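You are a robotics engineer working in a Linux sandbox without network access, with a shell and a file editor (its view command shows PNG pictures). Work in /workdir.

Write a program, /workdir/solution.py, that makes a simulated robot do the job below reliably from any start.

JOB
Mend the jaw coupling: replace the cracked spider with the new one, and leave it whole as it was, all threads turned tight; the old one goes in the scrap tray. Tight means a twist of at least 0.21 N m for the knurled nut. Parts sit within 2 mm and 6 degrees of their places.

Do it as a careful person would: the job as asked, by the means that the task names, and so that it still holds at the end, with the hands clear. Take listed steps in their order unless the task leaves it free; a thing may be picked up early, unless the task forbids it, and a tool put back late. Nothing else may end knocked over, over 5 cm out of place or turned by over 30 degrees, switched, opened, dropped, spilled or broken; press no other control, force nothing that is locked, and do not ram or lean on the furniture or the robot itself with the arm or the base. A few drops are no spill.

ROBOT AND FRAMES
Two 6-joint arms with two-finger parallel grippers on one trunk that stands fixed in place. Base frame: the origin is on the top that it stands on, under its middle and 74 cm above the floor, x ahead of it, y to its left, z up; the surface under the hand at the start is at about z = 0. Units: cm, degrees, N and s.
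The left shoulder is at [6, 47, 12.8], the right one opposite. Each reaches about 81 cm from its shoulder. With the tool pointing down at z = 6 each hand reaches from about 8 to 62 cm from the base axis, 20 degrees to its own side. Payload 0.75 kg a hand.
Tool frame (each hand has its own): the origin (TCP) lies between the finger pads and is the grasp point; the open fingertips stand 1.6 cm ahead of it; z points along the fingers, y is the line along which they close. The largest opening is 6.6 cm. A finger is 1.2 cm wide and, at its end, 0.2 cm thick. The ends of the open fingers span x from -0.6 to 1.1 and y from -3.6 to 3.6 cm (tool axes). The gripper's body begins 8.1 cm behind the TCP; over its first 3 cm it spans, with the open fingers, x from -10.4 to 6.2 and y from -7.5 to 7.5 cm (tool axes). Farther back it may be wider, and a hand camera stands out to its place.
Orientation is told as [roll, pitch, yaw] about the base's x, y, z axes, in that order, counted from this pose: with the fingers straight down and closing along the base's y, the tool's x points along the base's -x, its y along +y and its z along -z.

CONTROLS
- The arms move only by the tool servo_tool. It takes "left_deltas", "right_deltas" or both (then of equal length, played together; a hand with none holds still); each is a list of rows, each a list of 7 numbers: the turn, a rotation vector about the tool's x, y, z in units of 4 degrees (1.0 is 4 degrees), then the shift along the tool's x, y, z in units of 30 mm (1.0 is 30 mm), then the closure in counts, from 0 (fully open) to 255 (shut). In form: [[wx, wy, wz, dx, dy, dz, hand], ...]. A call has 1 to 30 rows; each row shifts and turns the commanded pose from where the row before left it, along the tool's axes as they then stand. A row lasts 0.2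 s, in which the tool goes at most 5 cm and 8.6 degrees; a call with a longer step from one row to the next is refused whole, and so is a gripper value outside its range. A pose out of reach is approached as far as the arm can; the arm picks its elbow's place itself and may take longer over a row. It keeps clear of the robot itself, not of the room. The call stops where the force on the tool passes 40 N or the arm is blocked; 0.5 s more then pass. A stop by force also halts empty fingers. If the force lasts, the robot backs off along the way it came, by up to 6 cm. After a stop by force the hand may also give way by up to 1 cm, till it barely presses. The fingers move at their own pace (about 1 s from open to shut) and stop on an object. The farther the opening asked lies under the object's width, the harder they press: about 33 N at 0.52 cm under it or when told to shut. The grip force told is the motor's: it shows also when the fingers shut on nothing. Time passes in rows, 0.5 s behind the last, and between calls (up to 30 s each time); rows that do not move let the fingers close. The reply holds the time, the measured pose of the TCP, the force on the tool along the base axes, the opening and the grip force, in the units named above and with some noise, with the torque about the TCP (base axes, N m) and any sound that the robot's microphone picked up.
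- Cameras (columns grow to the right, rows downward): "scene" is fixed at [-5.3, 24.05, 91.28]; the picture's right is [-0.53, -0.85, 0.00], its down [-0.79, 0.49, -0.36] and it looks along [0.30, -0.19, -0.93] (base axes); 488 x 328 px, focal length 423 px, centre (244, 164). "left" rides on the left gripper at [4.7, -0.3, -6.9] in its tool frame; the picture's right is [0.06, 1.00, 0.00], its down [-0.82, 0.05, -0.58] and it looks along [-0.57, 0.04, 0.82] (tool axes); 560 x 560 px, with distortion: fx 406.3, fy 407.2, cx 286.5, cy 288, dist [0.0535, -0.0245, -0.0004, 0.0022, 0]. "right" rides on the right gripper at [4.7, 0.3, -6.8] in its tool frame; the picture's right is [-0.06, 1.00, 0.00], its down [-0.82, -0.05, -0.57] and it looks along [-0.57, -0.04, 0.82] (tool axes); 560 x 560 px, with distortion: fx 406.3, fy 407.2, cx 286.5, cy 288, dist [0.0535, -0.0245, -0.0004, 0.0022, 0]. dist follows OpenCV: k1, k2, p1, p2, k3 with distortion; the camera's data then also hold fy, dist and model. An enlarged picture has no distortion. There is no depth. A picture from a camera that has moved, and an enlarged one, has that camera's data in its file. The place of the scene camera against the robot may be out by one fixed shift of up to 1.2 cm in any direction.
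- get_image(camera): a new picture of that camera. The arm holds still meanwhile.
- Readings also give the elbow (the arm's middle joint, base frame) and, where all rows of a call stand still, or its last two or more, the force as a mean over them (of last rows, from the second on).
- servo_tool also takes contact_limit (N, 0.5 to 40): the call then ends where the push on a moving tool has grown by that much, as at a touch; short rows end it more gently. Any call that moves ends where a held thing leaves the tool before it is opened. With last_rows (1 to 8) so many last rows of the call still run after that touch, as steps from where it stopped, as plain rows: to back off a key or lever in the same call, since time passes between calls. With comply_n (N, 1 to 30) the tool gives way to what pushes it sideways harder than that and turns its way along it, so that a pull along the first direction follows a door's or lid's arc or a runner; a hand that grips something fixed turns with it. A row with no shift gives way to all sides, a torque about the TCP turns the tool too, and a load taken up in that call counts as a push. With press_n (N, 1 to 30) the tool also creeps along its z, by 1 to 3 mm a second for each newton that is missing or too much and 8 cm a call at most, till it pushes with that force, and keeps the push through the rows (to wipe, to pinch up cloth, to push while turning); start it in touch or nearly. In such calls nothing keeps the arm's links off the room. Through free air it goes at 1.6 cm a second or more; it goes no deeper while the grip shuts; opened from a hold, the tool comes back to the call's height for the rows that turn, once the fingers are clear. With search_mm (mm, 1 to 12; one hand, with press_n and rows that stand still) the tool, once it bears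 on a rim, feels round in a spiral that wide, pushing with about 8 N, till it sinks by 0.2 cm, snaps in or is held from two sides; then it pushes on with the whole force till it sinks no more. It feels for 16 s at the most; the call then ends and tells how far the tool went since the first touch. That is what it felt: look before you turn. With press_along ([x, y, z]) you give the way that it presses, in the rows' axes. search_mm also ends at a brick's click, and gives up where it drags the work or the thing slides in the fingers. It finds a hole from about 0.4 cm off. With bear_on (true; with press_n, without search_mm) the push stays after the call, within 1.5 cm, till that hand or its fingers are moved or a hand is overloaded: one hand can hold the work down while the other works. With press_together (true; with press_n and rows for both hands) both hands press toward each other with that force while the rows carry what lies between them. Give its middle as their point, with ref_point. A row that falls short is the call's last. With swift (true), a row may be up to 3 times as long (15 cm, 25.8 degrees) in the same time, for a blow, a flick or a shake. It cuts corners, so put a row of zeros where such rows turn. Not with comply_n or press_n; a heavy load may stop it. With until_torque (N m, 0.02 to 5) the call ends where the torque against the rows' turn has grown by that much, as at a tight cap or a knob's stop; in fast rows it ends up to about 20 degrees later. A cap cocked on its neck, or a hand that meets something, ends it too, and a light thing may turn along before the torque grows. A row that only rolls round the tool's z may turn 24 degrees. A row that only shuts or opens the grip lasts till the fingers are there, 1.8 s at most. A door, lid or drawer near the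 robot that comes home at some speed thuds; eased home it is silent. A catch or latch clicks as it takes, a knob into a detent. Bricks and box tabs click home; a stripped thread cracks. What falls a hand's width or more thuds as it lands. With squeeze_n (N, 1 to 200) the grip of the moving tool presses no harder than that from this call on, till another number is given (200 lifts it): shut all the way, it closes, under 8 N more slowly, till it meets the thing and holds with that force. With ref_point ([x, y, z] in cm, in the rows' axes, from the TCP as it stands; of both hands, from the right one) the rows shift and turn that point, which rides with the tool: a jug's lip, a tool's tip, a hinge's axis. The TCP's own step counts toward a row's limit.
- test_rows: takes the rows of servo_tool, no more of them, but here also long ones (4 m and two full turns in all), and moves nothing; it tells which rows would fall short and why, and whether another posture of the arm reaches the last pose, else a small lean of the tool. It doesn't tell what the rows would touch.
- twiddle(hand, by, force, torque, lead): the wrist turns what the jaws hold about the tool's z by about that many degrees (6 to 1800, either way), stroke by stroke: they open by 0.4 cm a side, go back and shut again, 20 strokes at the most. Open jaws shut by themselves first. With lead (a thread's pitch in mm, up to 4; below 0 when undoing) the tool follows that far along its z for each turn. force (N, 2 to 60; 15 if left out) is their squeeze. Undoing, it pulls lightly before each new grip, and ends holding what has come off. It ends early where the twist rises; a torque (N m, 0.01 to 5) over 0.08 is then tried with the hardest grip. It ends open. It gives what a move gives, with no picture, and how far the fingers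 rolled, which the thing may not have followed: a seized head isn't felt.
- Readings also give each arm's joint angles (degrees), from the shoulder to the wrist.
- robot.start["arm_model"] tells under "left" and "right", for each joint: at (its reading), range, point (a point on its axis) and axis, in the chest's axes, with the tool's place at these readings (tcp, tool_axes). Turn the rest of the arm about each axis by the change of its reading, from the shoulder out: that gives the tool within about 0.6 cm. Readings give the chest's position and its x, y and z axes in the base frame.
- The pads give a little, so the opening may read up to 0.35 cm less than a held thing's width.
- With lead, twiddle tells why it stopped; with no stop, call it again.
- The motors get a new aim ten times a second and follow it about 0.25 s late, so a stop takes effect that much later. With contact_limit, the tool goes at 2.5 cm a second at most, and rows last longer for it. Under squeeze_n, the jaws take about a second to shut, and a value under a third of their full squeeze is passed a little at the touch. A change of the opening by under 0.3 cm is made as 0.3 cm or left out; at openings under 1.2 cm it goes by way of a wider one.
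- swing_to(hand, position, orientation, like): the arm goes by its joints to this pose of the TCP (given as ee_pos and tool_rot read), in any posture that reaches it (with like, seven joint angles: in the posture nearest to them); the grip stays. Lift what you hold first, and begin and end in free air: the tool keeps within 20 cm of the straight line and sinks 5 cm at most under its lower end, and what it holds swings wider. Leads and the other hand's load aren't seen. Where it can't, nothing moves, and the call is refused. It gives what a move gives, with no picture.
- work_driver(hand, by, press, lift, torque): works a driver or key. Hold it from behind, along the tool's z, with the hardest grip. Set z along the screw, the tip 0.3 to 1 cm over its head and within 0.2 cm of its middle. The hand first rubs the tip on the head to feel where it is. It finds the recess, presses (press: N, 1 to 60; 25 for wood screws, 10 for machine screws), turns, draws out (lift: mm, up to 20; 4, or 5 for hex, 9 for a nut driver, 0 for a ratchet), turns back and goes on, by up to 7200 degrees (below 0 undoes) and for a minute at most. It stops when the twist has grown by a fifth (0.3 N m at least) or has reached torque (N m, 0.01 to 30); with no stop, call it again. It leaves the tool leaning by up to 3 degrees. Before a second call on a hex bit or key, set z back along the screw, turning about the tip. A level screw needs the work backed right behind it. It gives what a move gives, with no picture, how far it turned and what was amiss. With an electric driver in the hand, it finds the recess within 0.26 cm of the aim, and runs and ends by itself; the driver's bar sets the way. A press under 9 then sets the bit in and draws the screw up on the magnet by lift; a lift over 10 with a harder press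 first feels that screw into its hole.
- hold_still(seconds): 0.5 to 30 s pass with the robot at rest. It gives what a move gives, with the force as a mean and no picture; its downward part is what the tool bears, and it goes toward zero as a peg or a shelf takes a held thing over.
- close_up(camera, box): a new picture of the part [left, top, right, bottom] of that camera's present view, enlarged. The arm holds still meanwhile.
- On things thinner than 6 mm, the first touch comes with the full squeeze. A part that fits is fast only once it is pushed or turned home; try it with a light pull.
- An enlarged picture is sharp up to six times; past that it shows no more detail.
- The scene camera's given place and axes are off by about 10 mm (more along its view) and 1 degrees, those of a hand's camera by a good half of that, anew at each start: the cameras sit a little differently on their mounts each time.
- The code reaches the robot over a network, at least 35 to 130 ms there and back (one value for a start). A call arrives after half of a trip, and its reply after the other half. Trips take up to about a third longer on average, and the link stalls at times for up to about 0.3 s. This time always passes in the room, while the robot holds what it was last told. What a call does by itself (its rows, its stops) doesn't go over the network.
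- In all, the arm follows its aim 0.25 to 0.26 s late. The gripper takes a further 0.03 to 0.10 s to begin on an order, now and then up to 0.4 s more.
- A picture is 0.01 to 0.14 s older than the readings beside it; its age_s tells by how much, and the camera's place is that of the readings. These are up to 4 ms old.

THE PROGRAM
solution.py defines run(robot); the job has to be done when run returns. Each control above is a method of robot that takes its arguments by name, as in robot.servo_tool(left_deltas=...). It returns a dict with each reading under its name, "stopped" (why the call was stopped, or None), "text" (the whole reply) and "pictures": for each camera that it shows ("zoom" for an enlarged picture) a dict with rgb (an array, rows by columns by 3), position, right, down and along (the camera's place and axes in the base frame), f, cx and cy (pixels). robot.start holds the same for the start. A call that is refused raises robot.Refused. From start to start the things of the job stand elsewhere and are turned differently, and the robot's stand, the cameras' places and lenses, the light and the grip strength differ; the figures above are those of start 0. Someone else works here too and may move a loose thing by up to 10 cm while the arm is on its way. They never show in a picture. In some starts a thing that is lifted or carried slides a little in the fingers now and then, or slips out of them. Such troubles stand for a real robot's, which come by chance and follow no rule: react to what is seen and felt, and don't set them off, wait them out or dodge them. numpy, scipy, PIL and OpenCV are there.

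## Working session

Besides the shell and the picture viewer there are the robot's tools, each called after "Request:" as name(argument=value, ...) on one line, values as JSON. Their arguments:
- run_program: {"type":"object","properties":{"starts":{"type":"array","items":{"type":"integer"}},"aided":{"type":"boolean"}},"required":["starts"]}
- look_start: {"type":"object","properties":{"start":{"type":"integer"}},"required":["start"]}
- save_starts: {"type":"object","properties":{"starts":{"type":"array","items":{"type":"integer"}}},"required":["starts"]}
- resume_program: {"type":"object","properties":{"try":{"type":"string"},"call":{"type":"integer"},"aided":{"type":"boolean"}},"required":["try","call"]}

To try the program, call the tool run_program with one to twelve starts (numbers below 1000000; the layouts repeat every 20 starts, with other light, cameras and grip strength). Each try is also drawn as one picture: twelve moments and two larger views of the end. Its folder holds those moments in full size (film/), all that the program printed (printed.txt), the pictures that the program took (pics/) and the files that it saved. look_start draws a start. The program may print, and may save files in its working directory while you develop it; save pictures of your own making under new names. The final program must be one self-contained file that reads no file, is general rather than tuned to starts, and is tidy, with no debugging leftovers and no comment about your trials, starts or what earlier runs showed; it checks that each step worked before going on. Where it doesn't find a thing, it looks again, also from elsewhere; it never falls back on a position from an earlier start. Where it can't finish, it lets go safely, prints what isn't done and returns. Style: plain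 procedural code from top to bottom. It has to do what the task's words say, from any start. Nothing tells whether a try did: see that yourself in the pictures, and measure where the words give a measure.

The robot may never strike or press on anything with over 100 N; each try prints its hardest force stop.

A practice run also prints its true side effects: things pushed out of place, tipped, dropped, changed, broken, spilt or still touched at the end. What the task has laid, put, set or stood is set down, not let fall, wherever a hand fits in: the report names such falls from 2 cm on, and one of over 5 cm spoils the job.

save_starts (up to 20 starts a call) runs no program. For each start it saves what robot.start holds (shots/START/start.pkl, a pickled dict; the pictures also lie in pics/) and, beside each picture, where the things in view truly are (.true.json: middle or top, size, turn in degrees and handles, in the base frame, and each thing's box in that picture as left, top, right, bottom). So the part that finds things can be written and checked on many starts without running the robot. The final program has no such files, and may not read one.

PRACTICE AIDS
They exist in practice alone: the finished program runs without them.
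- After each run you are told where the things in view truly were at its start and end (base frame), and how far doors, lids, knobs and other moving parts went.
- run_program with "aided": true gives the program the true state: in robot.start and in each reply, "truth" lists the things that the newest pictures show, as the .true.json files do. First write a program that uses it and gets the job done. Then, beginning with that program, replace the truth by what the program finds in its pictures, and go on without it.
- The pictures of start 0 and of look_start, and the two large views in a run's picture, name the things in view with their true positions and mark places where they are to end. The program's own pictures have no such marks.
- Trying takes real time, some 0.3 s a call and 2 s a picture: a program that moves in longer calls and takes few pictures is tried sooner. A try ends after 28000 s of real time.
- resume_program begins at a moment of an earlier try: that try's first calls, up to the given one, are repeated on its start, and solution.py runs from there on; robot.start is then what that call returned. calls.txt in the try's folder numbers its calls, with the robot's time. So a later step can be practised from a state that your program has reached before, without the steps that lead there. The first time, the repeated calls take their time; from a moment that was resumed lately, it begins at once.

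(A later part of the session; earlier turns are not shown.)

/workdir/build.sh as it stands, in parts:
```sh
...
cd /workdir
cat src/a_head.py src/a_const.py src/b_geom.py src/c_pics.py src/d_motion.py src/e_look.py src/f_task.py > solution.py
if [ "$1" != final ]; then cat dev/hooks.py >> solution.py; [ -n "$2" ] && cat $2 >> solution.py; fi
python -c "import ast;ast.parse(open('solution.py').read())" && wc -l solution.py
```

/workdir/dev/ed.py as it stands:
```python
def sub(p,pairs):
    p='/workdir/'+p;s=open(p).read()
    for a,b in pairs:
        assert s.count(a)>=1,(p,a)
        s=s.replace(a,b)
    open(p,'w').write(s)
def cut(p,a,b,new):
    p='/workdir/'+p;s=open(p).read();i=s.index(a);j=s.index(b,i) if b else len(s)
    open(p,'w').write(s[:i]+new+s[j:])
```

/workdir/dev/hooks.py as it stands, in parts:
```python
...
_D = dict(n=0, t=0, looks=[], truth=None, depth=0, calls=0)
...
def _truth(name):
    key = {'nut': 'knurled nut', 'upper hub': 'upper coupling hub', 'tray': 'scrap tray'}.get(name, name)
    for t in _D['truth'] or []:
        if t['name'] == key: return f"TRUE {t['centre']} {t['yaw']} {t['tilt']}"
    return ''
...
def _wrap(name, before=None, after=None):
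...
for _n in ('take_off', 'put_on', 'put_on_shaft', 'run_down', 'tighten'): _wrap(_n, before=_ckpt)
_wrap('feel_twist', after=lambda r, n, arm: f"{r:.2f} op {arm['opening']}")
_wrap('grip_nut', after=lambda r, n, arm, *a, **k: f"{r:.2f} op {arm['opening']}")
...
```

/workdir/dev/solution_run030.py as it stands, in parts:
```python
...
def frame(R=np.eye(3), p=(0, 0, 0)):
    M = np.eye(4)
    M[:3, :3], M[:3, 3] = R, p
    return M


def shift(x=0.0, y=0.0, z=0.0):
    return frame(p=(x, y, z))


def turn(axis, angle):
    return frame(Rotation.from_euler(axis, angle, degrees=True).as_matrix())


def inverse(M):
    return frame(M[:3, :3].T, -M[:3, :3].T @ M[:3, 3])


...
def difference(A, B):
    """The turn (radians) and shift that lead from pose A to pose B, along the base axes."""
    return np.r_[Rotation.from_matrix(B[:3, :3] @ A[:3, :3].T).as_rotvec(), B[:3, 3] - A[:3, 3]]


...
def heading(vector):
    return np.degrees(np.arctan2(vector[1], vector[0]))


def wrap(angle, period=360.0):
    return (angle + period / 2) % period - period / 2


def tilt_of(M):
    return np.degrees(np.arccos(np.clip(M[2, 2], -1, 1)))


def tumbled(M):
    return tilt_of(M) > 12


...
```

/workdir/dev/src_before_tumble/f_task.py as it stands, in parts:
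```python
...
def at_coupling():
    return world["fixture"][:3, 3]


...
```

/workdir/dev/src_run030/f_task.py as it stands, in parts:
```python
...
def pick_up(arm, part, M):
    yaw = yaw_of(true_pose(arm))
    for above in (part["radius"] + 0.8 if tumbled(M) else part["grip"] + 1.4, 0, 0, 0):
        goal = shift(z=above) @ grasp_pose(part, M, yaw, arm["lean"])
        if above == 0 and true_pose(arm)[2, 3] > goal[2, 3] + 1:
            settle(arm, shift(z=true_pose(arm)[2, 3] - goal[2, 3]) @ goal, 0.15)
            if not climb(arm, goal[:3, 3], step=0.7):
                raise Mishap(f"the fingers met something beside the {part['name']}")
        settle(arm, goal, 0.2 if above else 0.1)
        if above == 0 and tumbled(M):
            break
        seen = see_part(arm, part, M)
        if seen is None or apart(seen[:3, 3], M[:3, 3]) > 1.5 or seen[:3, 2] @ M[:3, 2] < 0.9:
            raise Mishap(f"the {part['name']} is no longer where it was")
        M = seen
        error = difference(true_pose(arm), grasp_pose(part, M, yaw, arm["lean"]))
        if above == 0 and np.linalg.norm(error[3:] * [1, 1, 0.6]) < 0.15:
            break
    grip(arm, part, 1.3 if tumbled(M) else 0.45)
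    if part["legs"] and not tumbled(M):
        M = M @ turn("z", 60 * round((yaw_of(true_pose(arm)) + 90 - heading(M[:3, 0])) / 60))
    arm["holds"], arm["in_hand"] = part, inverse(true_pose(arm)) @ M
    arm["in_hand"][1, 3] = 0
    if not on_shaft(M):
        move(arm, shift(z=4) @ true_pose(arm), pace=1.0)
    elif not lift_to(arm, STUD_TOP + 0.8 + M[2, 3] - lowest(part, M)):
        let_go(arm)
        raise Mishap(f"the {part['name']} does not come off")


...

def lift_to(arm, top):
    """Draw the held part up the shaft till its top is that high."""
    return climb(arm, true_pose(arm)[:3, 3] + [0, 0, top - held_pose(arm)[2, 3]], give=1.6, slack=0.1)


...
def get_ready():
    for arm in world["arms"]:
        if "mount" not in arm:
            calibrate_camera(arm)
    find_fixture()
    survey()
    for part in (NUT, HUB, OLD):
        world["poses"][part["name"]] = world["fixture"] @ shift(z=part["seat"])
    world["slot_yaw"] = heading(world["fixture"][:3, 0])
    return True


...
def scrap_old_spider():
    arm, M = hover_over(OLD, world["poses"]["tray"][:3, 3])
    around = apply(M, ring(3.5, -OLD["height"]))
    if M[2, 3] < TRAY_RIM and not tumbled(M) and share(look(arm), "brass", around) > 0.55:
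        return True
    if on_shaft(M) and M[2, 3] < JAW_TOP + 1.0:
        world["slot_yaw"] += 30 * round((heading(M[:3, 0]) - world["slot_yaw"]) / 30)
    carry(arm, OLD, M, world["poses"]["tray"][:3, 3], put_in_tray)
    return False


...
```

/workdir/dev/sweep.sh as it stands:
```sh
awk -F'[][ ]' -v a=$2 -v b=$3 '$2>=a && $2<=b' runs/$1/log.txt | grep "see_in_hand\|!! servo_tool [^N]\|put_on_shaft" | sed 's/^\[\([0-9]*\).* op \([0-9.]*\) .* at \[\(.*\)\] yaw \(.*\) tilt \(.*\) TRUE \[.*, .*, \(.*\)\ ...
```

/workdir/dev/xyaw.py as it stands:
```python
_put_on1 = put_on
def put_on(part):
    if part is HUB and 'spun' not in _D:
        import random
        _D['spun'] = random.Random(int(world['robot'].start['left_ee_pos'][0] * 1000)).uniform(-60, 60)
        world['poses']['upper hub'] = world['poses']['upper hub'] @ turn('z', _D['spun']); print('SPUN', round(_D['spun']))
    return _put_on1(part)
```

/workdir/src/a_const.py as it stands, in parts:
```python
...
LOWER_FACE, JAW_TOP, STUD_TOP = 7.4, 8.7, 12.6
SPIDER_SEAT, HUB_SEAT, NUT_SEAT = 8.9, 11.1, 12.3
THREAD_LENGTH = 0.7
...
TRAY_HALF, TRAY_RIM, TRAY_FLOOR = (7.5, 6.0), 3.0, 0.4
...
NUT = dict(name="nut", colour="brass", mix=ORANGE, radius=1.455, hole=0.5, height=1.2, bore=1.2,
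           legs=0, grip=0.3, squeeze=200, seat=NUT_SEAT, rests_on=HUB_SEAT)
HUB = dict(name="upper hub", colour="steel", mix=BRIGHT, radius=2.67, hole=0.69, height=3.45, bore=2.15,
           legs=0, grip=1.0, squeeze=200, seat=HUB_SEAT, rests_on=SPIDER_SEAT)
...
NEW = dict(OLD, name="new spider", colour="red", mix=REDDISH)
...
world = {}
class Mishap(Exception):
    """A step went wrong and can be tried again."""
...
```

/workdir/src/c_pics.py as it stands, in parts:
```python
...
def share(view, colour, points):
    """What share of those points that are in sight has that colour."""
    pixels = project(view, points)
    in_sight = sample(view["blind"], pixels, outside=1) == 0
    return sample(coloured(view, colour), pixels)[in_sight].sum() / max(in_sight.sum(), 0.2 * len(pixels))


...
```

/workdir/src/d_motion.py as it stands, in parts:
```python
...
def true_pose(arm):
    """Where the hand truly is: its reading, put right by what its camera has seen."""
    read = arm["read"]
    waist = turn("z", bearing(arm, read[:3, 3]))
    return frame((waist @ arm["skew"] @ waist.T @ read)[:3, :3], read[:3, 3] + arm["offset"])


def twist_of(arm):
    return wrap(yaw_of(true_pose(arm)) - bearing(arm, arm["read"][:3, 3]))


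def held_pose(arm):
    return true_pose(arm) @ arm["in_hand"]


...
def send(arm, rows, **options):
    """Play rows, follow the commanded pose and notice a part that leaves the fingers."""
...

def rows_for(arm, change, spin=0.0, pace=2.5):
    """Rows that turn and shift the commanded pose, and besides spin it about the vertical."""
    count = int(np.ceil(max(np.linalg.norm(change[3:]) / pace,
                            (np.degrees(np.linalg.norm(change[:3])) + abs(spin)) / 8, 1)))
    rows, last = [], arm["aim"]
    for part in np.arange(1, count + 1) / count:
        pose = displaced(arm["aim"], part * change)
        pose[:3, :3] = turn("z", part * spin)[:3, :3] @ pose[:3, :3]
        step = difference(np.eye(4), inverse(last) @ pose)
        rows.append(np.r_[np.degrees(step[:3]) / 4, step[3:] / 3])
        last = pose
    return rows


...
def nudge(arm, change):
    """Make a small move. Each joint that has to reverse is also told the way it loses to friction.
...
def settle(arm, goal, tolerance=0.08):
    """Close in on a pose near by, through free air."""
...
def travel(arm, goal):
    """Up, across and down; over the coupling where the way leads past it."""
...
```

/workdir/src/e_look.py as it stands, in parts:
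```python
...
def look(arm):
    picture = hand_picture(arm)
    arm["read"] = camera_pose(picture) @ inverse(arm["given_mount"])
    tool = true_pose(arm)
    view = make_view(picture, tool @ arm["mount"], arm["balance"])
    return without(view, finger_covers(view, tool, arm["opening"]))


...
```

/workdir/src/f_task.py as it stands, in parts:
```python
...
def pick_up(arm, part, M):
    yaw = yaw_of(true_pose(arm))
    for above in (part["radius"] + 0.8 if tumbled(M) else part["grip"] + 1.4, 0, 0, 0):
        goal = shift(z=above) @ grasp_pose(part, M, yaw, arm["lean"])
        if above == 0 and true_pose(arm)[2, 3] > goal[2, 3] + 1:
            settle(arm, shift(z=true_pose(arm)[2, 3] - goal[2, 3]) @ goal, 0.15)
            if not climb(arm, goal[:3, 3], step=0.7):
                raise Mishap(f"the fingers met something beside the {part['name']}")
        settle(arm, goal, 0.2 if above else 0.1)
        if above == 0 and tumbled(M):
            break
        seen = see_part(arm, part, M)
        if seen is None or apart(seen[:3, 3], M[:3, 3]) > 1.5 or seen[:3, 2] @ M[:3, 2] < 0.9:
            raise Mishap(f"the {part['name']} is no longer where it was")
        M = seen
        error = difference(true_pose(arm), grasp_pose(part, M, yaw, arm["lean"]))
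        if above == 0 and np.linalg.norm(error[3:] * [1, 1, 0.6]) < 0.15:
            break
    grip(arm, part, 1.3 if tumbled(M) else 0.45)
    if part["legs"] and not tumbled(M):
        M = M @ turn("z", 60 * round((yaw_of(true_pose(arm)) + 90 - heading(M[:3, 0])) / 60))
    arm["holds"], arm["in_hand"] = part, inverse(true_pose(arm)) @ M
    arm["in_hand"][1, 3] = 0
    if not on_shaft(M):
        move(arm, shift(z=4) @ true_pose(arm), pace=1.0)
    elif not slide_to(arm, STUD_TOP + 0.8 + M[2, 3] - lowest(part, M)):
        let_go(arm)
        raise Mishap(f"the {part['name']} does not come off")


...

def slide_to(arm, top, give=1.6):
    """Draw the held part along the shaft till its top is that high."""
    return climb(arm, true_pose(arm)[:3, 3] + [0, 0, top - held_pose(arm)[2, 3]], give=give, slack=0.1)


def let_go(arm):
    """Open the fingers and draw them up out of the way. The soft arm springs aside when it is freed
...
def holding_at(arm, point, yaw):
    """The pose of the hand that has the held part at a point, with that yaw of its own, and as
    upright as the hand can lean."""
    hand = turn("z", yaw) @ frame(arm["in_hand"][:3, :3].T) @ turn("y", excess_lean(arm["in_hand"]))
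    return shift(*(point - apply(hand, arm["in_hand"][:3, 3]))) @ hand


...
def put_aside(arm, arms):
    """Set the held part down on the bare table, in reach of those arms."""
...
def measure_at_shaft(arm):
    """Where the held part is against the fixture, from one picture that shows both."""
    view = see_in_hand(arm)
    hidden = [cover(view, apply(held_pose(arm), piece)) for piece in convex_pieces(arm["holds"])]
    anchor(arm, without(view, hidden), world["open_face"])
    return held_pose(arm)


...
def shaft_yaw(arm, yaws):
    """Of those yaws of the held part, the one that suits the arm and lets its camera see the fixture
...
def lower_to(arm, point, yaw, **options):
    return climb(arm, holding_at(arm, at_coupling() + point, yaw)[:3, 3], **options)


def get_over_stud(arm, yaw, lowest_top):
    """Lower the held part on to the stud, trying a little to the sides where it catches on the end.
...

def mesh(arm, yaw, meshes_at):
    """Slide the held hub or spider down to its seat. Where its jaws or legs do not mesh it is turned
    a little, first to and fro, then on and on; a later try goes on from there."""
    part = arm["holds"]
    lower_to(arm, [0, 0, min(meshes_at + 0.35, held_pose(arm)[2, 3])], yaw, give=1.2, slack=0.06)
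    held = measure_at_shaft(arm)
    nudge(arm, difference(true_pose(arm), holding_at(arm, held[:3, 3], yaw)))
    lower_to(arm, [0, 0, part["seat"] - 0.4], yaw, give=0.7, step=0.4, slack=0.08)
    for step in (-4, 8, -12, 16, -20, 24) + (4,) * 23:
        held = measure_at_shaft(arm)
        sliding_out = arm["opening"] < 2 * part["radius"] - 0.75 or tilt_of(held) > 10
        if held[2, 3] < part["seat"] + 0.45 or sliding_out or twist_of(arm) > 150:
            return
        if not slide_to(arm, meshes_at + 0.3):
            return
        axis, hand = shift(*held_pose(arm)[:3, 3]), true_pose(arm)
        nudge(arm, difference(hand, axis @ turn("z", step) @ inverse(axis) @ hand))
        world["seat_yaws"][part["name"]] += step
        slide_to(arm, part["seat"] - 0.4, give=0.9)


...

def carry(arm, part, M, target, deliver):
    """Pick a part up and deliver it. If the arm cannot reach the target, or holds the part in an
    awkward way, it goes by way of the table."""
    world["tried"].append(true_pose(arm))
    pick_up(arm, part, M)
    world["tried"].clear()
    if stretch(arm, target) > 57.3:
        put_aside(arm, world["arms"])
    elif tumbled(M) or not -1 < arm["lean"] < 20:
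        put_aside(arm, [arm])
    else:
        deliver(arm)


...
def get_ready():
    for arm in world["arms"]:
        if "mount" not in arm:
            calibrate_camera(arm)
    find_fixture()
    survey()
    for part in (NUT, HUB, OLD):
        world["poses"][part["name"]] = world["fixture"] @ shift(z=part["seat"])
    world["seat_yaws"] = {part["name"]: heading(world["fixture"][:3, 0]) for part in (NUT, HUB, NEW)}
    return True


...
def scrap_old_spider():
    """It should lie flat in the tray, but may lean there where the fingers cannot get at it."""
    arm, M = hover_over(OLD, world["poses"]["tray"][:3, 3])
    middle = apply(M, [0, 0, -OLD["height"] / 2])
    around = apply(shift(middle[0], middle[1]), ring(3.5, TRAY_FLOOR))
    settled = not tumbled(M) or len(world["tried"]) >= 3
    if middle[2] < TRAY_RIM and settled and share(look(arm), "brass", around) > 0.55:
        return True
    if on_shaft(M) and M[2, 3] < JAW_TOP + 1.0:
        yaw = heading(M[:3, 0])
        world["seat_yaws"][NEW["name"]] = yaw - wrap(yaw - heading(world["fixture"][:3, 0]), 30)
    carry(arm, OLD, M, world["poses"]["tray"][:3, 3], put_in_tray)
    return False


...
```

Request:
run_program(starts=[97,99,101,102,104,106], aided=true)

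```text
start 97: the program ran to its end; ended at 757 s after 667 calls; force stops 0; side effects: none; picture: runs/035_start97/film.png
truly, at the start (base frame, cm): new spider middle [18.0, -16.2, 0.8], turned -77.0 degrees; upper coupling hub middle [29.0, 0.0, 9.4], turned -90.0 degrees; knurled nut middle [29.0, 0.0, 11.7], turned -90.0 degrees; cracked spider middle [29.0, 0.0, 8.2], turned -90.0 degrees; scrap top [18.8, 15.6, 0.4], turned -69.0 degrees; scrap tray middle [18.8, 15.6, 1.5], turned -69.0 degrees; leaflet middle [52.6, 0.0, 13.3], turned -106.0 degrees
truly, at the end (base frame, cm): new spider middle [29.0, -0.1, 8.2], turned -90.0 degrees; upper coupling hub middle [29.0, 0.0, 9.4], turned -90.0 degrees; knurled nut middle [29.0, 0.0, 11.7], turned 93.0 degrees; cracked spider middle [18.9, 16.5, 1.2], turned -136.0 degrees; scrap top [18.6, 15.9, 0.4], turned -69.0 degrees; scrap tray middle [18.6, 15.9, 1.5], turned -69.0 degrees
[348] SPUN 15
[667] The coupling is mended. The nut took a twist of 0.43 N m.

start 99: the program ran to its end; ended at 1952 s after 2201 calls; force stops 0; side effects: wc hub is still touched; picture: runs/035_start99/film.png
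truly, at the start (base frame, cm): new spider middle [29.4, -22.2, 0.8], turned -67.0 degrees; upper coupling hub middle [29.0, 5.0, 9.4], turned -90.0 degrees; knurled nut middle [29.0, 5.0, 11.7], turned -90.0 degrees; cracked spider middle [29.0, 5.0, 8.2], turned -90.0 degrees; scrap top [24.7, 26.6, 0.4], turned -93.0 degrees; scrap tray middle [24.7, 26.6, 1.5], turned -93.0 degrees; leaflet middle [51.7, 11.0, 13.3], turned -102.0 degrees
truly, at the end (base frame, cm): new spider middle [28.9, 5.1, 8.2], turned -89.0 degrees; upper coupling hub middle [29.0, 5.0, 10.7], turned -15.0 degrees; knurled nut middle [15.5, 10.2, 0.6], turned 86.0 degrees; cracked spider middle [24.4, 26.7, 1.2], turned 0.0 degrees; scrap top [24.7, 26.5, 0.4], turned -93.0 degrees; leaflet middle [51.7, 11.0, 13.3], turned -102.0 degrees; scrap tray middle [24.7, 26.5, 1.5], turned -93.0 degrees
[137] Trying again: the nut slipped out of the fingers.
[396] SPUN -53
[867] Trying again: the upper hub slipped out of the fingers.
[1042] Trying again: the upper hub slipped out of the fingers.
[1892] Trying again: the upper hub slipped out of the fingers.
[2046] Trying again: the upper hub slipped out of the fingers.
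[2201] CRASH KeyError('too many calls')

start 101: the program ran to its end; ended at 1537 s after 1530 calls; force stops 0; side effects: none; picture: runs/035_start101/film.png
truly, at the start (base frame, cm): new spider middle [19.8, -20.6, 0.8], turned 111.0 degrees; upper coupling hub middle [34.0, -5.0, 9.4], turned -90.0 degrees; knurled nut middle [34.0, -5.0, 11.7], turned -90.0 degrees; cracked spider middle [34.0, -5.0, 8.2], turned -90.0 degrees; scrap top [30.7, 17.1, 0.4], turned -59.0 degrees; scrap tray middle [30.7, 17.1, 1.5], turned -59.0 degrees; leaflet middle [57.0, -5.9, 13.3], turned -108.0 degrees
truly, at the end (base frame, cm): upper coupling hub middle [34.0, -5.0, 9.4], turned 27.0 degrees; knurled nut middle [34.0, -5.0, 11.7], turned 157.0 degrees; cracked spider middle [30.0, 17.6, 1.2], turned 88.0 degrees; scrap top [30.8, 16.9, 0.4], turned -59.0 degrees; scrap tray middle [30.8, 16.9, 1.5], turned -59.0 degrees
[148] Trying again: the nut slipped out of the fingers.
[373] SPUN -36
[1530] The coupling is mended. The nut took a twist of 0.43 N m.

start 102: the program ran to its end; ended at 1997 s after 2201 calls; force stops 0; side effects: wc hub is still touched; picture: runs/035_start102/film.png
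truly, at the start (base frame, cm): new spider middle [25.8, -16.7, 0.8], turned -57.0 degrees; upper coupling hub middle [34.0, -5.0, 9.4], turned -90.0 degrees; knurled nut middle [34.0, -5.0, 11.7], turned -90.0 degrees; cracked spider middle [34.0, -5.0, 8.2], turned -90.0 degrees; scrap top [41.2, 16.7, 0.4], turned -94.0 degrees; scrap tray middle [41.2, 16.7, 1.5], turned -94.0 degrees; leaflet middle [59.6, -16.1, 13.3], turned -104.0 degrees
truly, at the end (base frame, cm): new spider middle [33.9, -5.1, 8.2], turned -150.0 degrees; upper coupling hub middle [34.0, -5.0, 10.7], turned -113.0 degrees; knurled nut middle [20.2, -0.9, 0.6], turned 161.0 degrees; cracked spider middle [41.0, 17.4, 1.2], turned 32.0 degrees; scrap top [41.4, 17.0, 0.4], turned -94.0 degrees; scrap tray middle [41.4, 17.0, 1.5], turned -94.0 degrees; leaflet middle [59.6, -16.1, 13.3], turned -104.0 degrees
[401] SPUN 44
[741] Trying again: the upper hub slipped out of the fingers.
[1380] Trying again: the upper hub slipped out of the fingers.
[2201] CRASH KeyError('too many calls')

start 104: the program ran to its end; ended at 839 s after 704 calls; force stops 0; side effects: none; picture: runs/035_start104/film.png
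truly, at the start (base frame, cm): new spider middle [22.8, -13.6, 0.8], turned 95.0 degrees; upper coupling hub middle [19.0, 0.0, 9.4], turned -90.0 degrees; knurled nut middle [19.0, 0.0, 11.7], turned -90.0 degrees; cracked spider middle [19.0, 0.0, 8.2], turned -90.0 degrees; scrap top [23.3, 24.4, 0.4], turned -62.0 degrees; leaflet middle [47.6, -3.9, 13.3], turned -82.0 degrees; scrap tray middle [23.3, 24.4, 1.5], turned -62.0 degrees
truly, at the end (base frame, cm): new spider middle [19.0, 0.0, 8.2], turned 91.0 degrees; upper coupling hub middle [19.0, 0.0, 9.4], turned -87.0 degrees; knurled nut middle [19.0, 0.0, 11.7], turned 73.0 degrees; cracked spider middle [23.3, 25.0, 1.2], turned 26.0 degrees; scrap top [23.4, 24.2, 0.4], turned -62.0 degrees; scrap tray middle [23.4, 24.2, 1.5], turned -62.0 degrees
[359] SPUN -40
[539] Trying again: the upper hub slipped out of the fingers.
[704] The coupling is mended. The nut took a twist of 0.40 N m.

start 106: the program ran to its end; ended at 730 s after 600 calls; force stops 0; side effects: none; picture: runs/035_start106/film.png
truly, at the start (base frame, cm): new spider middle [15.5, -22.0, 0.8], turned 64.0 degrees; upper coupling hub middle [29.0, -10.0, 9.4], turned -90.0 degrees; knurled nut middle [29.0, -10.0, 11.7], turned -90.0 degrees; scrap top [27.8, 8.1, 0.4], turned -68.0 degrees; leaflet middle [55.4, -2.2, 13.3], turned -105.0 degrees
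truly, at the end (base frame, cm): new spider middle [29.0, -10.1, 8.2], turned 30.0 degrees; upper coupling hub middle [29.0, -10.0, 9.4], turned -89.0 degrees; knurled nut middle [29.0, -10.0, 11.7], turned 124.0 degrees; cracked spider middle [27.7, 8.8, 1.2], turned -105.0 degrees; scrap top [27.8, 8.2, 0.4], turned -68.0 degrees; scrap tray middle [27.8, 8.2, 1.5], turned -68.0 degrees
[134] Trying again: the nut slipped out of the fingers.
[358] SPUN -9
[600] The coupling is mended. The nut took a twist of 0.43 N m.
```

```bash
cd /workdir; bash dev/sweep.sh 035_start99 396 1300 | sed 's/op5\...//g; s/\.0 t/ t/g' | cut -c1-900;  bash dev/sweep.sh 035_start102 400 1000 | sed 's/op5\...//g; s/\.0 t/ t/g'
```

```text
410 NEW; 413  t1.2 z16.5 y-36 t2; 417  t0.3 z13.4 y-36 t0; 422  t0.5 z11.8 y-36 t1; 424  t0.9 z11.0 y-36 t1; 430  t1.4 z10.5 y-36 t1; 
439  t2.2 z10.6 y-40 t2; 451  t1.9 z10.4 y-32 t2; 461  t1.2 z10.7 y-43 t1; 470  t1.3 z10.5 y-27 t1; 480  t2.5 z10.7 y-47 t3; 494  t2.8 z10.7 y-24 t3; 
508  t3.5 z10.8 y-20 t4; 559 NEW; 561  t0.3 z15.8 y-27 t0; 570  t0.3 z13.4 y-27 t1; 572  t0.2 z13.4 y-27 t1; 574  t0.2 z13.4 y-27 t1; 
579  t0.3 z11.9 y-27 t0; 582  t1.1 z11.0 y-27 t2; 588  t0.5 z10.4 y-27 t0; 599  t0.4 z10.4 y-31 t0; 609  t0.7 z10.5 y-24 t1; 621  t1.1 z10.6 y-36 t1; 
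631  t0.5 z10.6 y-20 t0; 641  t0.6 z10.6 y-39 t0; 653  t0.6 z10.6 y-11 t0; 664  t0.4 z10.7 y-3 t1; 677  t3.2 z10.8 y0 t4; 693 op4.69 t0.4 z10.6 y-7 t0; 
734 NEW; 736  t0.2 z15.8 y-7 t0; 742  t0.5 z13.5 y-7 t1; 747  t0.3 z13.6 y-7 t0; 749  t0.3 z13.4 y-7 t0; 756  t0.5 z13.4 y-7 t0; 
761  t0.8 z12.0 y-7 t0; 764  t0.1 z11.0 y-7 t0; 770  t0.3 z10.6 y-7 t0; 781  t0.1 z10.6 y-11 t1; 790  t0.5 z10.7 y-4 t1; 801  t3.2 z10.7 y-17 t4; 
813  t2.4 z10.7 y-2 t3; 825  t4.2 z10.7 y-27 t5; 835  t0.8 z10.7 y-3 t1; 845  t2.7 z10.7 y1 t3; 857  t3.4 z10.7 y9 t4; 866 STOP; 
899 NEW; 901  t1.2 z16.2 y-5 t2; 908  t0.5 z13.4 y-6 t0; 913  t1.2 z11.9 y-6 t1; 916  t0.6 z10.9 y-6 t0; 921  t0.5 z10.6 y-6 t0; 
931  t0.5 z10.6 y-9 t0; 942  t0.5 z10.6 y-2 t0; 953  t0.4 z10.6 y-13 t0; 964  t0.5 z10.6 y2 t0; 974  t0.5 z10.6 y-17 t0; 984  t0.4 z10.6 y7 t0; 
995  t1.9 z10.7 y11 t2; 1008  t1.2 z10.7 y6 t2; 1019  t4.1 z10.8 y5 t4; 1034 op4.76 t2.7 z10.7 y-4 t2; 1041 STOP; 1075 NEW; 
1077  t0.2 z16.0 y-38 t0; 1084  t0.2 z13.5 y-39 t0; 1088  t0.1 z13.5 y-39 t1; 1093  t0.1 z12.0 y-39 t1; 1096  t2.2 z11.0 y-39 t3; 1102  t0.2 z10.6 y-39 t1; 
1112  t0.6 z10.6 y-45 t1; 1121  t0.7 z10.5 y-38 t1; 1131  t0.7 z10.6 y-50 t1; 1143  t0.1 z10.4 y-34 t0; 1153  t0.4 z10.6 y-54 t0; 1164  t0.3 z10.4 y-31 t0; 
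1176  t1.8 z10.6 y-27 t2; 1187  t2.0 z10.7 y-23 t2; 1199 op4.78 t0.5 z10.4 y-31 t0; 1211 op4.67 t0.3 z10.4 y-28 t0; 1222 op4.23 t4.4 z10.5 y-31 t5; 1255 NEW; 
1257  t0.1 z15.8 y-31 t0; 1263  t0.1 z13.4 y-31 t0; 1267  t0.3 z12.0 y-31 t0; 1270  t2.4 z11.0 y-31 t3; 1277  t0.4 z10.4 y-31 t0; 1288  t3.2 z10.6 y-36 t4; 
1299  t0.4 z10.4 y-29 t0; 
414 NEW; 417  t3.2 z15.9 y-141 t2; 425  t0.5 z13.5 y-141 t1; 431  t0.3 z12.0 y-141 t1; 434  t0.1 z10.8 y-141 t1; 439  t0.7 z10.6 y-141 t0; 
451  t1.5 z10.5 y-145 t1; 460  t1.0 z10.7 y-137 t1; 501 NEW; 503  t5.1 z14.6 y-132 t6; 512  t0.5 z13.5 y-132 t1; 518  t0.2 z11.9 y-132 t1; 
521  t6.0 z11.0 y-132 t5; 527  t2.0 z10.7 y-131 t1; 539  t2.0 z10.7 y-135 t1; 553  t0.9 z10.6 y-123 t0; 567  t1.8 z10.7 y-134 t1; 612 NEW; 
614  t0.3 z16.0 y-134 t0; 623  t0.6 z13.4 y-134 t1; 628  t0.7 z11.9 y-134 t1; 631  t0.2 z11.0 y-134 t1; 637  t0.7 z10.6 y-134 t0; 647  t0.6 z10.6 y-138 t0; 
656  t0.9 z10.6 y-130 t0; 669  t2.7 z10.6 y-141 t3; 682  t1.0 z10.6 y-126 t0; 695  t1.1 z10.4 y-146 t0; 705  t1.1 z10.6 y-123 t0; 719  t4.4 z10.7 y-125 t3; 
731  t5.3 z10.8 y-124 t4; 738  t5.8 z11.0 y-121 t4; 740 STOP; 780 NEW; 782  t0.2 z15.7 y-148 t0; 791  t0.3 z13.6 y-147 t1; 
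797  t0.3 z11.9 y-147 t0; 801  t0.6 z11.0 y-147 t0; 807  t0.5 z10.4 y-147 t0; 818  t0.5 z10.4 y-150 t0; 828  t0.7 z10.5 y-142 t0; 839  t2.0 z10.6 y-153 t1; 
848  t2.2 z10.7 y-137 t2; 859  t3.6 z10.7 y-156 t3; 871  t5.2 z10.7 y-132 t5; 887  t5.2 z10.7 y-130 t4; 931 NEW; 933  t0.9 z17.0 y-131 t0; 
946  t0.3 z13.5 y-131 t1; 948  t0.3 z13.5 y-131 t1; 953  t0.2 z11.9 y-131 t1; 956  t0.9 z11.0 y-131 t0; 962  t0.6 z10.6 y-131 t0; 974  t0.5 z10.6 y-135 t0; 
987  t0.7 z10.6 y-127 t0; 
```

```bash
cd /workdir; python - <<'EOF'
exec(open('dev/ed.py').read())
cut('src/f_task.py','def mesh(','def carry(','''def try_seat(arm, yaw, meshes_at):
    """Set the held hub or spider upright at that yaw and slide it down. Tells whether it has meshed."""
    part = arm["holds"]
    if meshes_at - 0.6 < held_pose(arm)[2, 3] < meshes_at + 0.2:
        slide_to(arm, meshes_at + 0.4)
    lower_to(arm, [0, 0, min(meshes_at + 0.45, held_pose(arm)[2, 3])], yaw, give=1.2, slack=0.06)
    for _ in range(1 + int(abs(wrap(yaw - heading(held_pose(arm)[:3, 0]))) / 25)):
        held = measure_at_shaft(arm)
        nudge(arm, difference(true_pose(arm), holding_at(arm, held[:3, 3], yaw)))
    lower_to(arm, [0, 0, part["seat"] - 0.4], yaw, give=0.7, step=0.4, slack=0.08)
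    return measure_at_shaft(arm)[2, 3] < part["seat"] + 0.45


def feel_for_slot(arm):
    """Turn the held hub, pressing lightly, till its jaws catch between the spider's legs.
    Gives the yaw that it has in the middle of that slot."""
    way = -1 if twist_of(arm) > 0 else 1
    nudge(arm, np.array([0, 0, 0, 0, 0, -0.6]))
    axis, hand = shift(*held_pose(arm)[:3, 3]), true_pose(arm)
    send(arm, [row_for(inverse(hand) @ axis @ turn("z", 2.4 * way) @ inverse(axis) @ hand)] * 30, until_torque=0.3)
    return heading(measure_at_shaft(arm)[:3, 0]) - 5 * way


def yaws_to_try(arm, yaw):
    """A spider's legs are in sight, so it is only rocked. The hub's jaws are hidden, so they feel for
    a slot; every other slot is taken by the lower hub."""
    yield yaw
    if arm["holds"] is not HUB:
        yield from yaw + np.array([-4, 4, -8, 8])
        return
    for _ in range(2):
        yaw = feel_for_slot(arm)
        yield yaw
        yield yaw + (-60 if twist_of(arm) > 0 else 60)


def mesh(arm, yaw, meshes_at):
    """Slide the held hub or spider down to its seat, as long as it sits well in the fingers."""
    for yaw in yaws_to_try(arm, yaw):
        if try_seat(arm, yaw, meshes_at):
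            return
        if arm["opening"] < 2 * arm["holds"]["radius"] - 0.75 or tilt_of(held_pose(arm)) > 10:
            return


def put_on_shaft(arm):
    part = arm["holds"]
    seat_yaw = world["slot_yaw"] if part["legs"] else heading(world["fixture"][:3, 0])
    period, meshes_at = {NUT["name"]: (10, NUT_SEAT + THREAD_LENGTH),
                         HUB["name"]: (120, SPIDER_SEAT + HUB["height"]),
                         NEW["name"]: (60, JAW_TOP + NEW["height"])}[part["name"]]
    yaw, clear = shaft_yaw(arm, seat_yaw + np.arange(0, 360, period)), STUD_TOP + part["height"] + 0.8
    travel(arm, holding_at(arm, at_coupling() + [0, 0, clear + 0.7], yaw))
    measure_at_shaft(arm)
    settle(arm, holding_at(arm, at_coupling() + [0, 0, clear], yaw), 0.15)
    if not get_over_stud(arm, yaw, meshes_at):
        slide_to(arm, clear + 1.0)
        put_aside(arm, [arm])
        raise Mishap(f"the {part['name']} does not go over the stud")
    if part is NUT:
        lower_to(arm, [0, 0, meshes_at - 0.5], yaw, step=0.3, slack=0.08)
    else:
        mesh(arm, yaw, meshes_at)
    let_go(arm)


''')
sub('src/f_task.py',[
('''    world["seat_yaws"] = {part["name"]: heading(world["fixture"][:3, 0]) for part in (NUT, HUB, NEW)}
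''','''    world["slot_yaw"] = heading(world["fixture"][:3, 0])
'''),
('''        yaw = heading(M[:3, 0])
        world["seat_yaws"][NEW["name"]] = yaw - wrap(yaw - heading(world["fixture"][:3, 0]), 30)
''','''        world["slot_yaw"] += 30 * round((heading(M[:3, 0]) - world["slot_yaw"]) / 30)
'''),
('''def slide_to(arm, top, give=1.6):
    """Draw the held part along the shaft till its top is that high."""''','''def lift_to(arm, top):
    """Draw the held part up the shaft till its top is that high."""'''),
('give=give, slack=0.1','give=1.6, slack=0.1'),('slide_to(','lift_to('),
('''    settled = not tumbled(M) or len(world["tried"]) >= 3
    if middle[2] < TRAY_RIM and settled and share(look(arm), "brass", around) > 0.55:''','''    settled = not tumbled(M) or len(world["tried"]) >= 3
    if middle[2] < TRAY_RIM and settled and share(look(arm), "brass", around) > 0.5:'''),
])
sub('src/d_motion.py',[('''def rows_for(arm, change, spin=0.0, pace=2.5):''','''def row_for(step):
    """The row that makes a step, which is given in the tool's frame."""
    change = difference(np.eye(4), step)
    return np.r_[np.degrees(change[:3]) / 4, change[3:] / 3]


def rows_for(arm, change, spin=0.0, pace=2.5):'''),
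('''        step = difference(np.eye(4), inverse(last) @ pose)
        rows.append(np.r_[np.degrees(step[:3]) / 4, step[3:] / 3])
''','''        rows.append(row_for(inverse(last) @ pose))
''')])
sub('dev/hooks.py',[("_wrap('feel_twist'","_wrap('feel_for_slot', after=lambda r, n, arm: f\"{r:.1f} {_truth('upper hub')}\")\n_wrap('feel_twist'")])
sub('dev/xyaw.py',[("    return _put_on1(part)","    done = _put_on1(part)\n    if done and part is HUB: raise KeyError('hub on')\n    return done"),("        import random\n","        import random; _D['max_calls'] = _D['calls'] + 600\n")])
EOF
./build.sh dev dev/xyaw.py
```

```text
1839 solution.py
```

Request:
run_program(starts=[97,99,101,102,104,98], aided=true)

```text
start 97: the program ran to its end; ended at 493 s after 446 calls; force stops 0; side effects: none; picture: runs/036_start97/film.png
truly, at the start (base frame, cm): new spider middle [18.0, -16.2, 0.8], turned -77.0 degrees; upper coupling hub middle [29.0, 0.0, 9.4], turned -90.0 degrees; knurled nut middle [29.0, 0.0, 11.7], turned -90.0 degrees; cracked spider middle [29.0, 0.0, 8.2], turned -90.0 degrees; scrap top [18.8, 15.6, 0.4], turned -69.0 degrees; scrap tray middle [18.8, 15.6, 1.5], turned -69.0 degrees; leaflet middle [52.6, 0.0, 13.3], turned -106.0 degrees
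truly, at the end (base frame, cm): new spider middle [29.0, 0.1, 8.2], turned -89.0 degrees; upper coupling hub middle [29.0, 0.0, 9.4], turned -90.0 degrees; knurled nut middle [35.0, 13.5, 0.6], turned -171.0 degrees; cracked spider middle [18.9, 16.1, 1.2], turned -1.0 degrees; scrap top [18.8, 15.2, 0.4], turned -69.0 degrees; scrap tray middle [18.8, 15.2, 1.5], turned -69.0 degrees; leaflet middle [52.6, 0.0, 13.3], turned -106.0 degrees
[353] SPUN 15
[446] CRASH KeyError('hub on')

start 99: the program ran to its end; ended at 513 s after 455 calls; force stops 0; side effects: none; picture: runs/036_start99/film.png
truly, at the start (base frame, cm): new spider middle [29.4, -22.2, 0.8], turned -67.0 degrees; upper coupling hub middle [29.0, 5.0, 9.4], turned -90.0 degrees; knurled nut middle [29.0, 5.0, 11.7], turned -90.0 degrees; cracked spider middle [29.0, 5.0, 8.2], turned -90.0 degrees; scrap top [24.7, 26.6, 0.4], turned -93.0 degrees; scrap tray middle [24.7, 26.6, 1.5], turned -93.0 degrees; leaflet middle [51.7, 11.0, 13.3], turned -102.0 degrees
truly, at the end (base frame, cm): new spider middle [29.0, 5.0, 8.2], turned -92.0 degrees; upper coupling hub middle [29.0, 5.0, 9.4], turned -94.0 degrees; knurled nut middle [15.3, 10.4, 0.6], turned 86.0 degrees; cracked spider middle [24.5, 26.5, 1.2], turned -1.0 degrees; scrap top [24.7, 26.3, 0.4], turned -93.0 degrees; leaflet middle [51.7, 11.0, 13.3], turned -102.0 degrees; scrap tray middle [24.7, 26.3, 1.5], turned -93.0 degrees
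[135] Trying again: the nut slipped out of the fingers.
[378] SPUN -53
[455] CRASH KeyError('hub on')

start 101: the program ran to its end; ended at 538 s after 459 calls; force stops 0; side effects: none; picture: runs/036_start101/film.png
truly, at the start (base frame, cm): new spider middle [19.8, -20.6, 0.8], turned 111.0 degrees; upper coupling hub middle [34.0, -5.0, 9.4], turned -90.0 degrees; knurled nut middle [34.0, -5.0, 11.7], turned -90.0 degrees; cracked spider middle [34.0, -5.0, 8.2], turned -90.0 degrees; scrap top [30.7, 17.1, 0.4], turned -59.0 degrees; scrap tray middle [30.7, 17.1, 1.5], turned -59.0 degrees; leaflet middle [57.0, -5.9, 13.3], turned -108.0 degrees
truly, at the end (base frame, cm): new spider middle [34.0, -5.0, 8.2], turned 88.0 degrees; upper coupling hub middle [34.0, -5.0, 9.4], turned -89.0 degrees; knurled nut middle [29.8, -19.0, 0.6], turned 97.0 degrees; cracked spider middle [30.5, 17.9, 1.2], turned 89.0 degrees; scrap top [30.9, 16.5, 0.4], turned -59.0 degrees; leaflet middle [57.0, -5.9, 13.3], turned -108.0 degrees; scrap tray middle [30.9, 16.5, 1.5], turned -59.0 degrees
[390] SPUN -36
[459] CRASH KeyError('hub on')

start 102: the program ran to its end; ended at 546 s after 452 calls; force stops 0; side effects: none; picture: runs/036_start102/film.png
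truly, at the start (base frame, cm): new spider middle [25.8, -16.7, 0.8], turned -57.0 degrees; upper coupling hub middle [34.0, -5.0, 9.4], turned -90.0 degrees; knurled nut middle [34.0, -5.0, 11.7], turned -90.0 degrees; cracked spider middle [34.0, -5.0, 8.2], turned -90.0 degrees; scrap top [41.2, 16.7, 0.4], turned -94.0 degrees; scrap tray middle [41.2, 16.7, 1.5], turned -94.0 degrees; leaflet middle [59.6, -16.1, 13.3], turned -104.0 degrees
truly, at the end (base frame, cm): new spider middle [34.0, -5.0, 8.2], turned -149.0 degrees; upper coupling hub middle [34.0, -5.0, 9.4], turned -91.0 degrees; knurled nut middle [20.9, 6.9, 0.6], turned 163.0 degrees; cracked spider middle [40.8, 16.5, 1.2], turned -59.0 degrees; scrap top [41.2, 16.2, 0.4], turned -94.0 degrees; scrap tray middle [41.2, 16.2, 1.5], turned -94.0 degrees; leaflet middle [59.6, -16.1, 13.3], turned -104.0 degrees
[256] Trying again: the cracked spider slipped out of the fingers.
[380] SPUN 44
[452] CRASH KeyError('hub on')

start 104: the program ran to its end; ended at 529 s after 442 calls; force stops 0; side effects: none; picture: runs/036_start104/film.png
truly, at the start (base frame, cm): new spider middle [22.8, -13.6, 0.8], turned 95.0 degrees; upper coupling hub middle [19.0, 0.0, 9.4], turned -90.0 degrees; knurled nut middle [19.0, 0.0, 11.7], turned -90.0 degrees; cracked spider middle [19.0, 0.0, 8.2], turned -90.0 degrees; scrap top [23.3, 24.4, 0.4], turned -62.0 degrees; leaflet middle [47.6, -3.9, 13.3], turned -82.0 degrees; scrap tray middle [23.3, 24.4, 1.5], turned -62.0 degrees
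truly, at the end (base frame, cm): new spider middle [19.0, 0.0, 8.2], turned 88.0 degrees; upper coupling hub middle [19.0, 0.0, 9.4], turned -90.0 degrees; knurled nut middle [13.2, -14.9, 0.6], turned 175.0 degrees; cracked spider middle [23.1, 25.5, 1.2], turned 13.0 degrees; scrap top [23.0, 24.8, 0.4], turned -62.0 degrees; scrap tray middle [23.0, 24.8, 1.5], turned -62.0 degrees; leaflet middle [47.6, -3.9, 13.3], turned -82.0 degrees
[135] Trying again: the nut slipped out of the fingers.
[383] SPUN -40
[442] CRASH KeyError('hub on')

start 98: the program ran to its end; ended at 606 s after 575 calls; force stops 0; side effects: none; picture: runs/036_start98/film.png
truly, at the start (base frame, cm): new spider middle [34.1, -17.7, 0.8], turned -138.0 degrees; upper coupling hub middle [34.0, 0.0, 9.4], turned -90.0 degrees; knurled nut middle [34.0, 0.0, 11.7], turned -90.0 degrees; cracked spider middle [34.0, 0.0, 8.2], turned -90.0 degrees; scrap top [21.4, 17.7, 0.4], turned -81.0 degrees; scrap tray middle [21.4, 17.7, 1.5], turned -81.0 degrees; leaflet middle [58.9, -2.0, 13.3], turned -91.0 degrees
truly, at the end (base frame, cm): new spider middle [34.0, 0.0, 8.2], turned -148.0 degrees; upper coupling hub middle [34.0, 0.0, 9.4], turned -90.0 degrees; cracked spider middle [20.0, 18.2, 1.2], turned -82.0 degrees; scrap top [21.3, 17.4, 0.4], turned -81.0 degrees; leaflet middle [58.9, -2.0, 13.3], turned -91.0 degrees; scrap tray middle [21.3, 17.4, 1.5], turned -81.0 degrees
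[153] Trying again: the nut slipped out of the fingers.
[255] Trying again: the upper hub slipped out of the fingers.
[455] SPUN 50
[575] CRASH KeyError('hub on')
```

```bash
cd /workdir; ls; wc -l src/*.py; cat build.sh; ls runs | tail -20
```

```text
build.sh
dev
pics
runs
shots
solution.py
src
start0
   67 src/a_const.py
   13 src/a_head.py
   65 src/b_geom.py
  327 src/c_pics.py
  257 src/d_motion.py
  345 src/e_look.py
  638 src/f_task.py
 1712 total
#!/bin/bash
# build.sh [final | dev [experiment.py]]
cd /workdir
cat src/a_head.py src/a_const.py src/b_geom.py src/c_pics.py src/d_motion.py src/e_look.py src/f_task.py > solution.py
if [ "$1" != final ]; then cat dev/hooks.py >> solution.py; [ -n "$2" ] && cat $2 >> solution.py; fi
python -c "import ast;ast.parse(open('solution.py').read())" && wc -l solution.py
034_start102
034_start103
034_start104
034_start105
034_start96
034_start97
034_start98
034_start99
035_start101
035_start102
035_start104
035_start106
035_start97
035_start99
036_start101
036_start102
036_start104
036_start97
036_start98
036_start99
```

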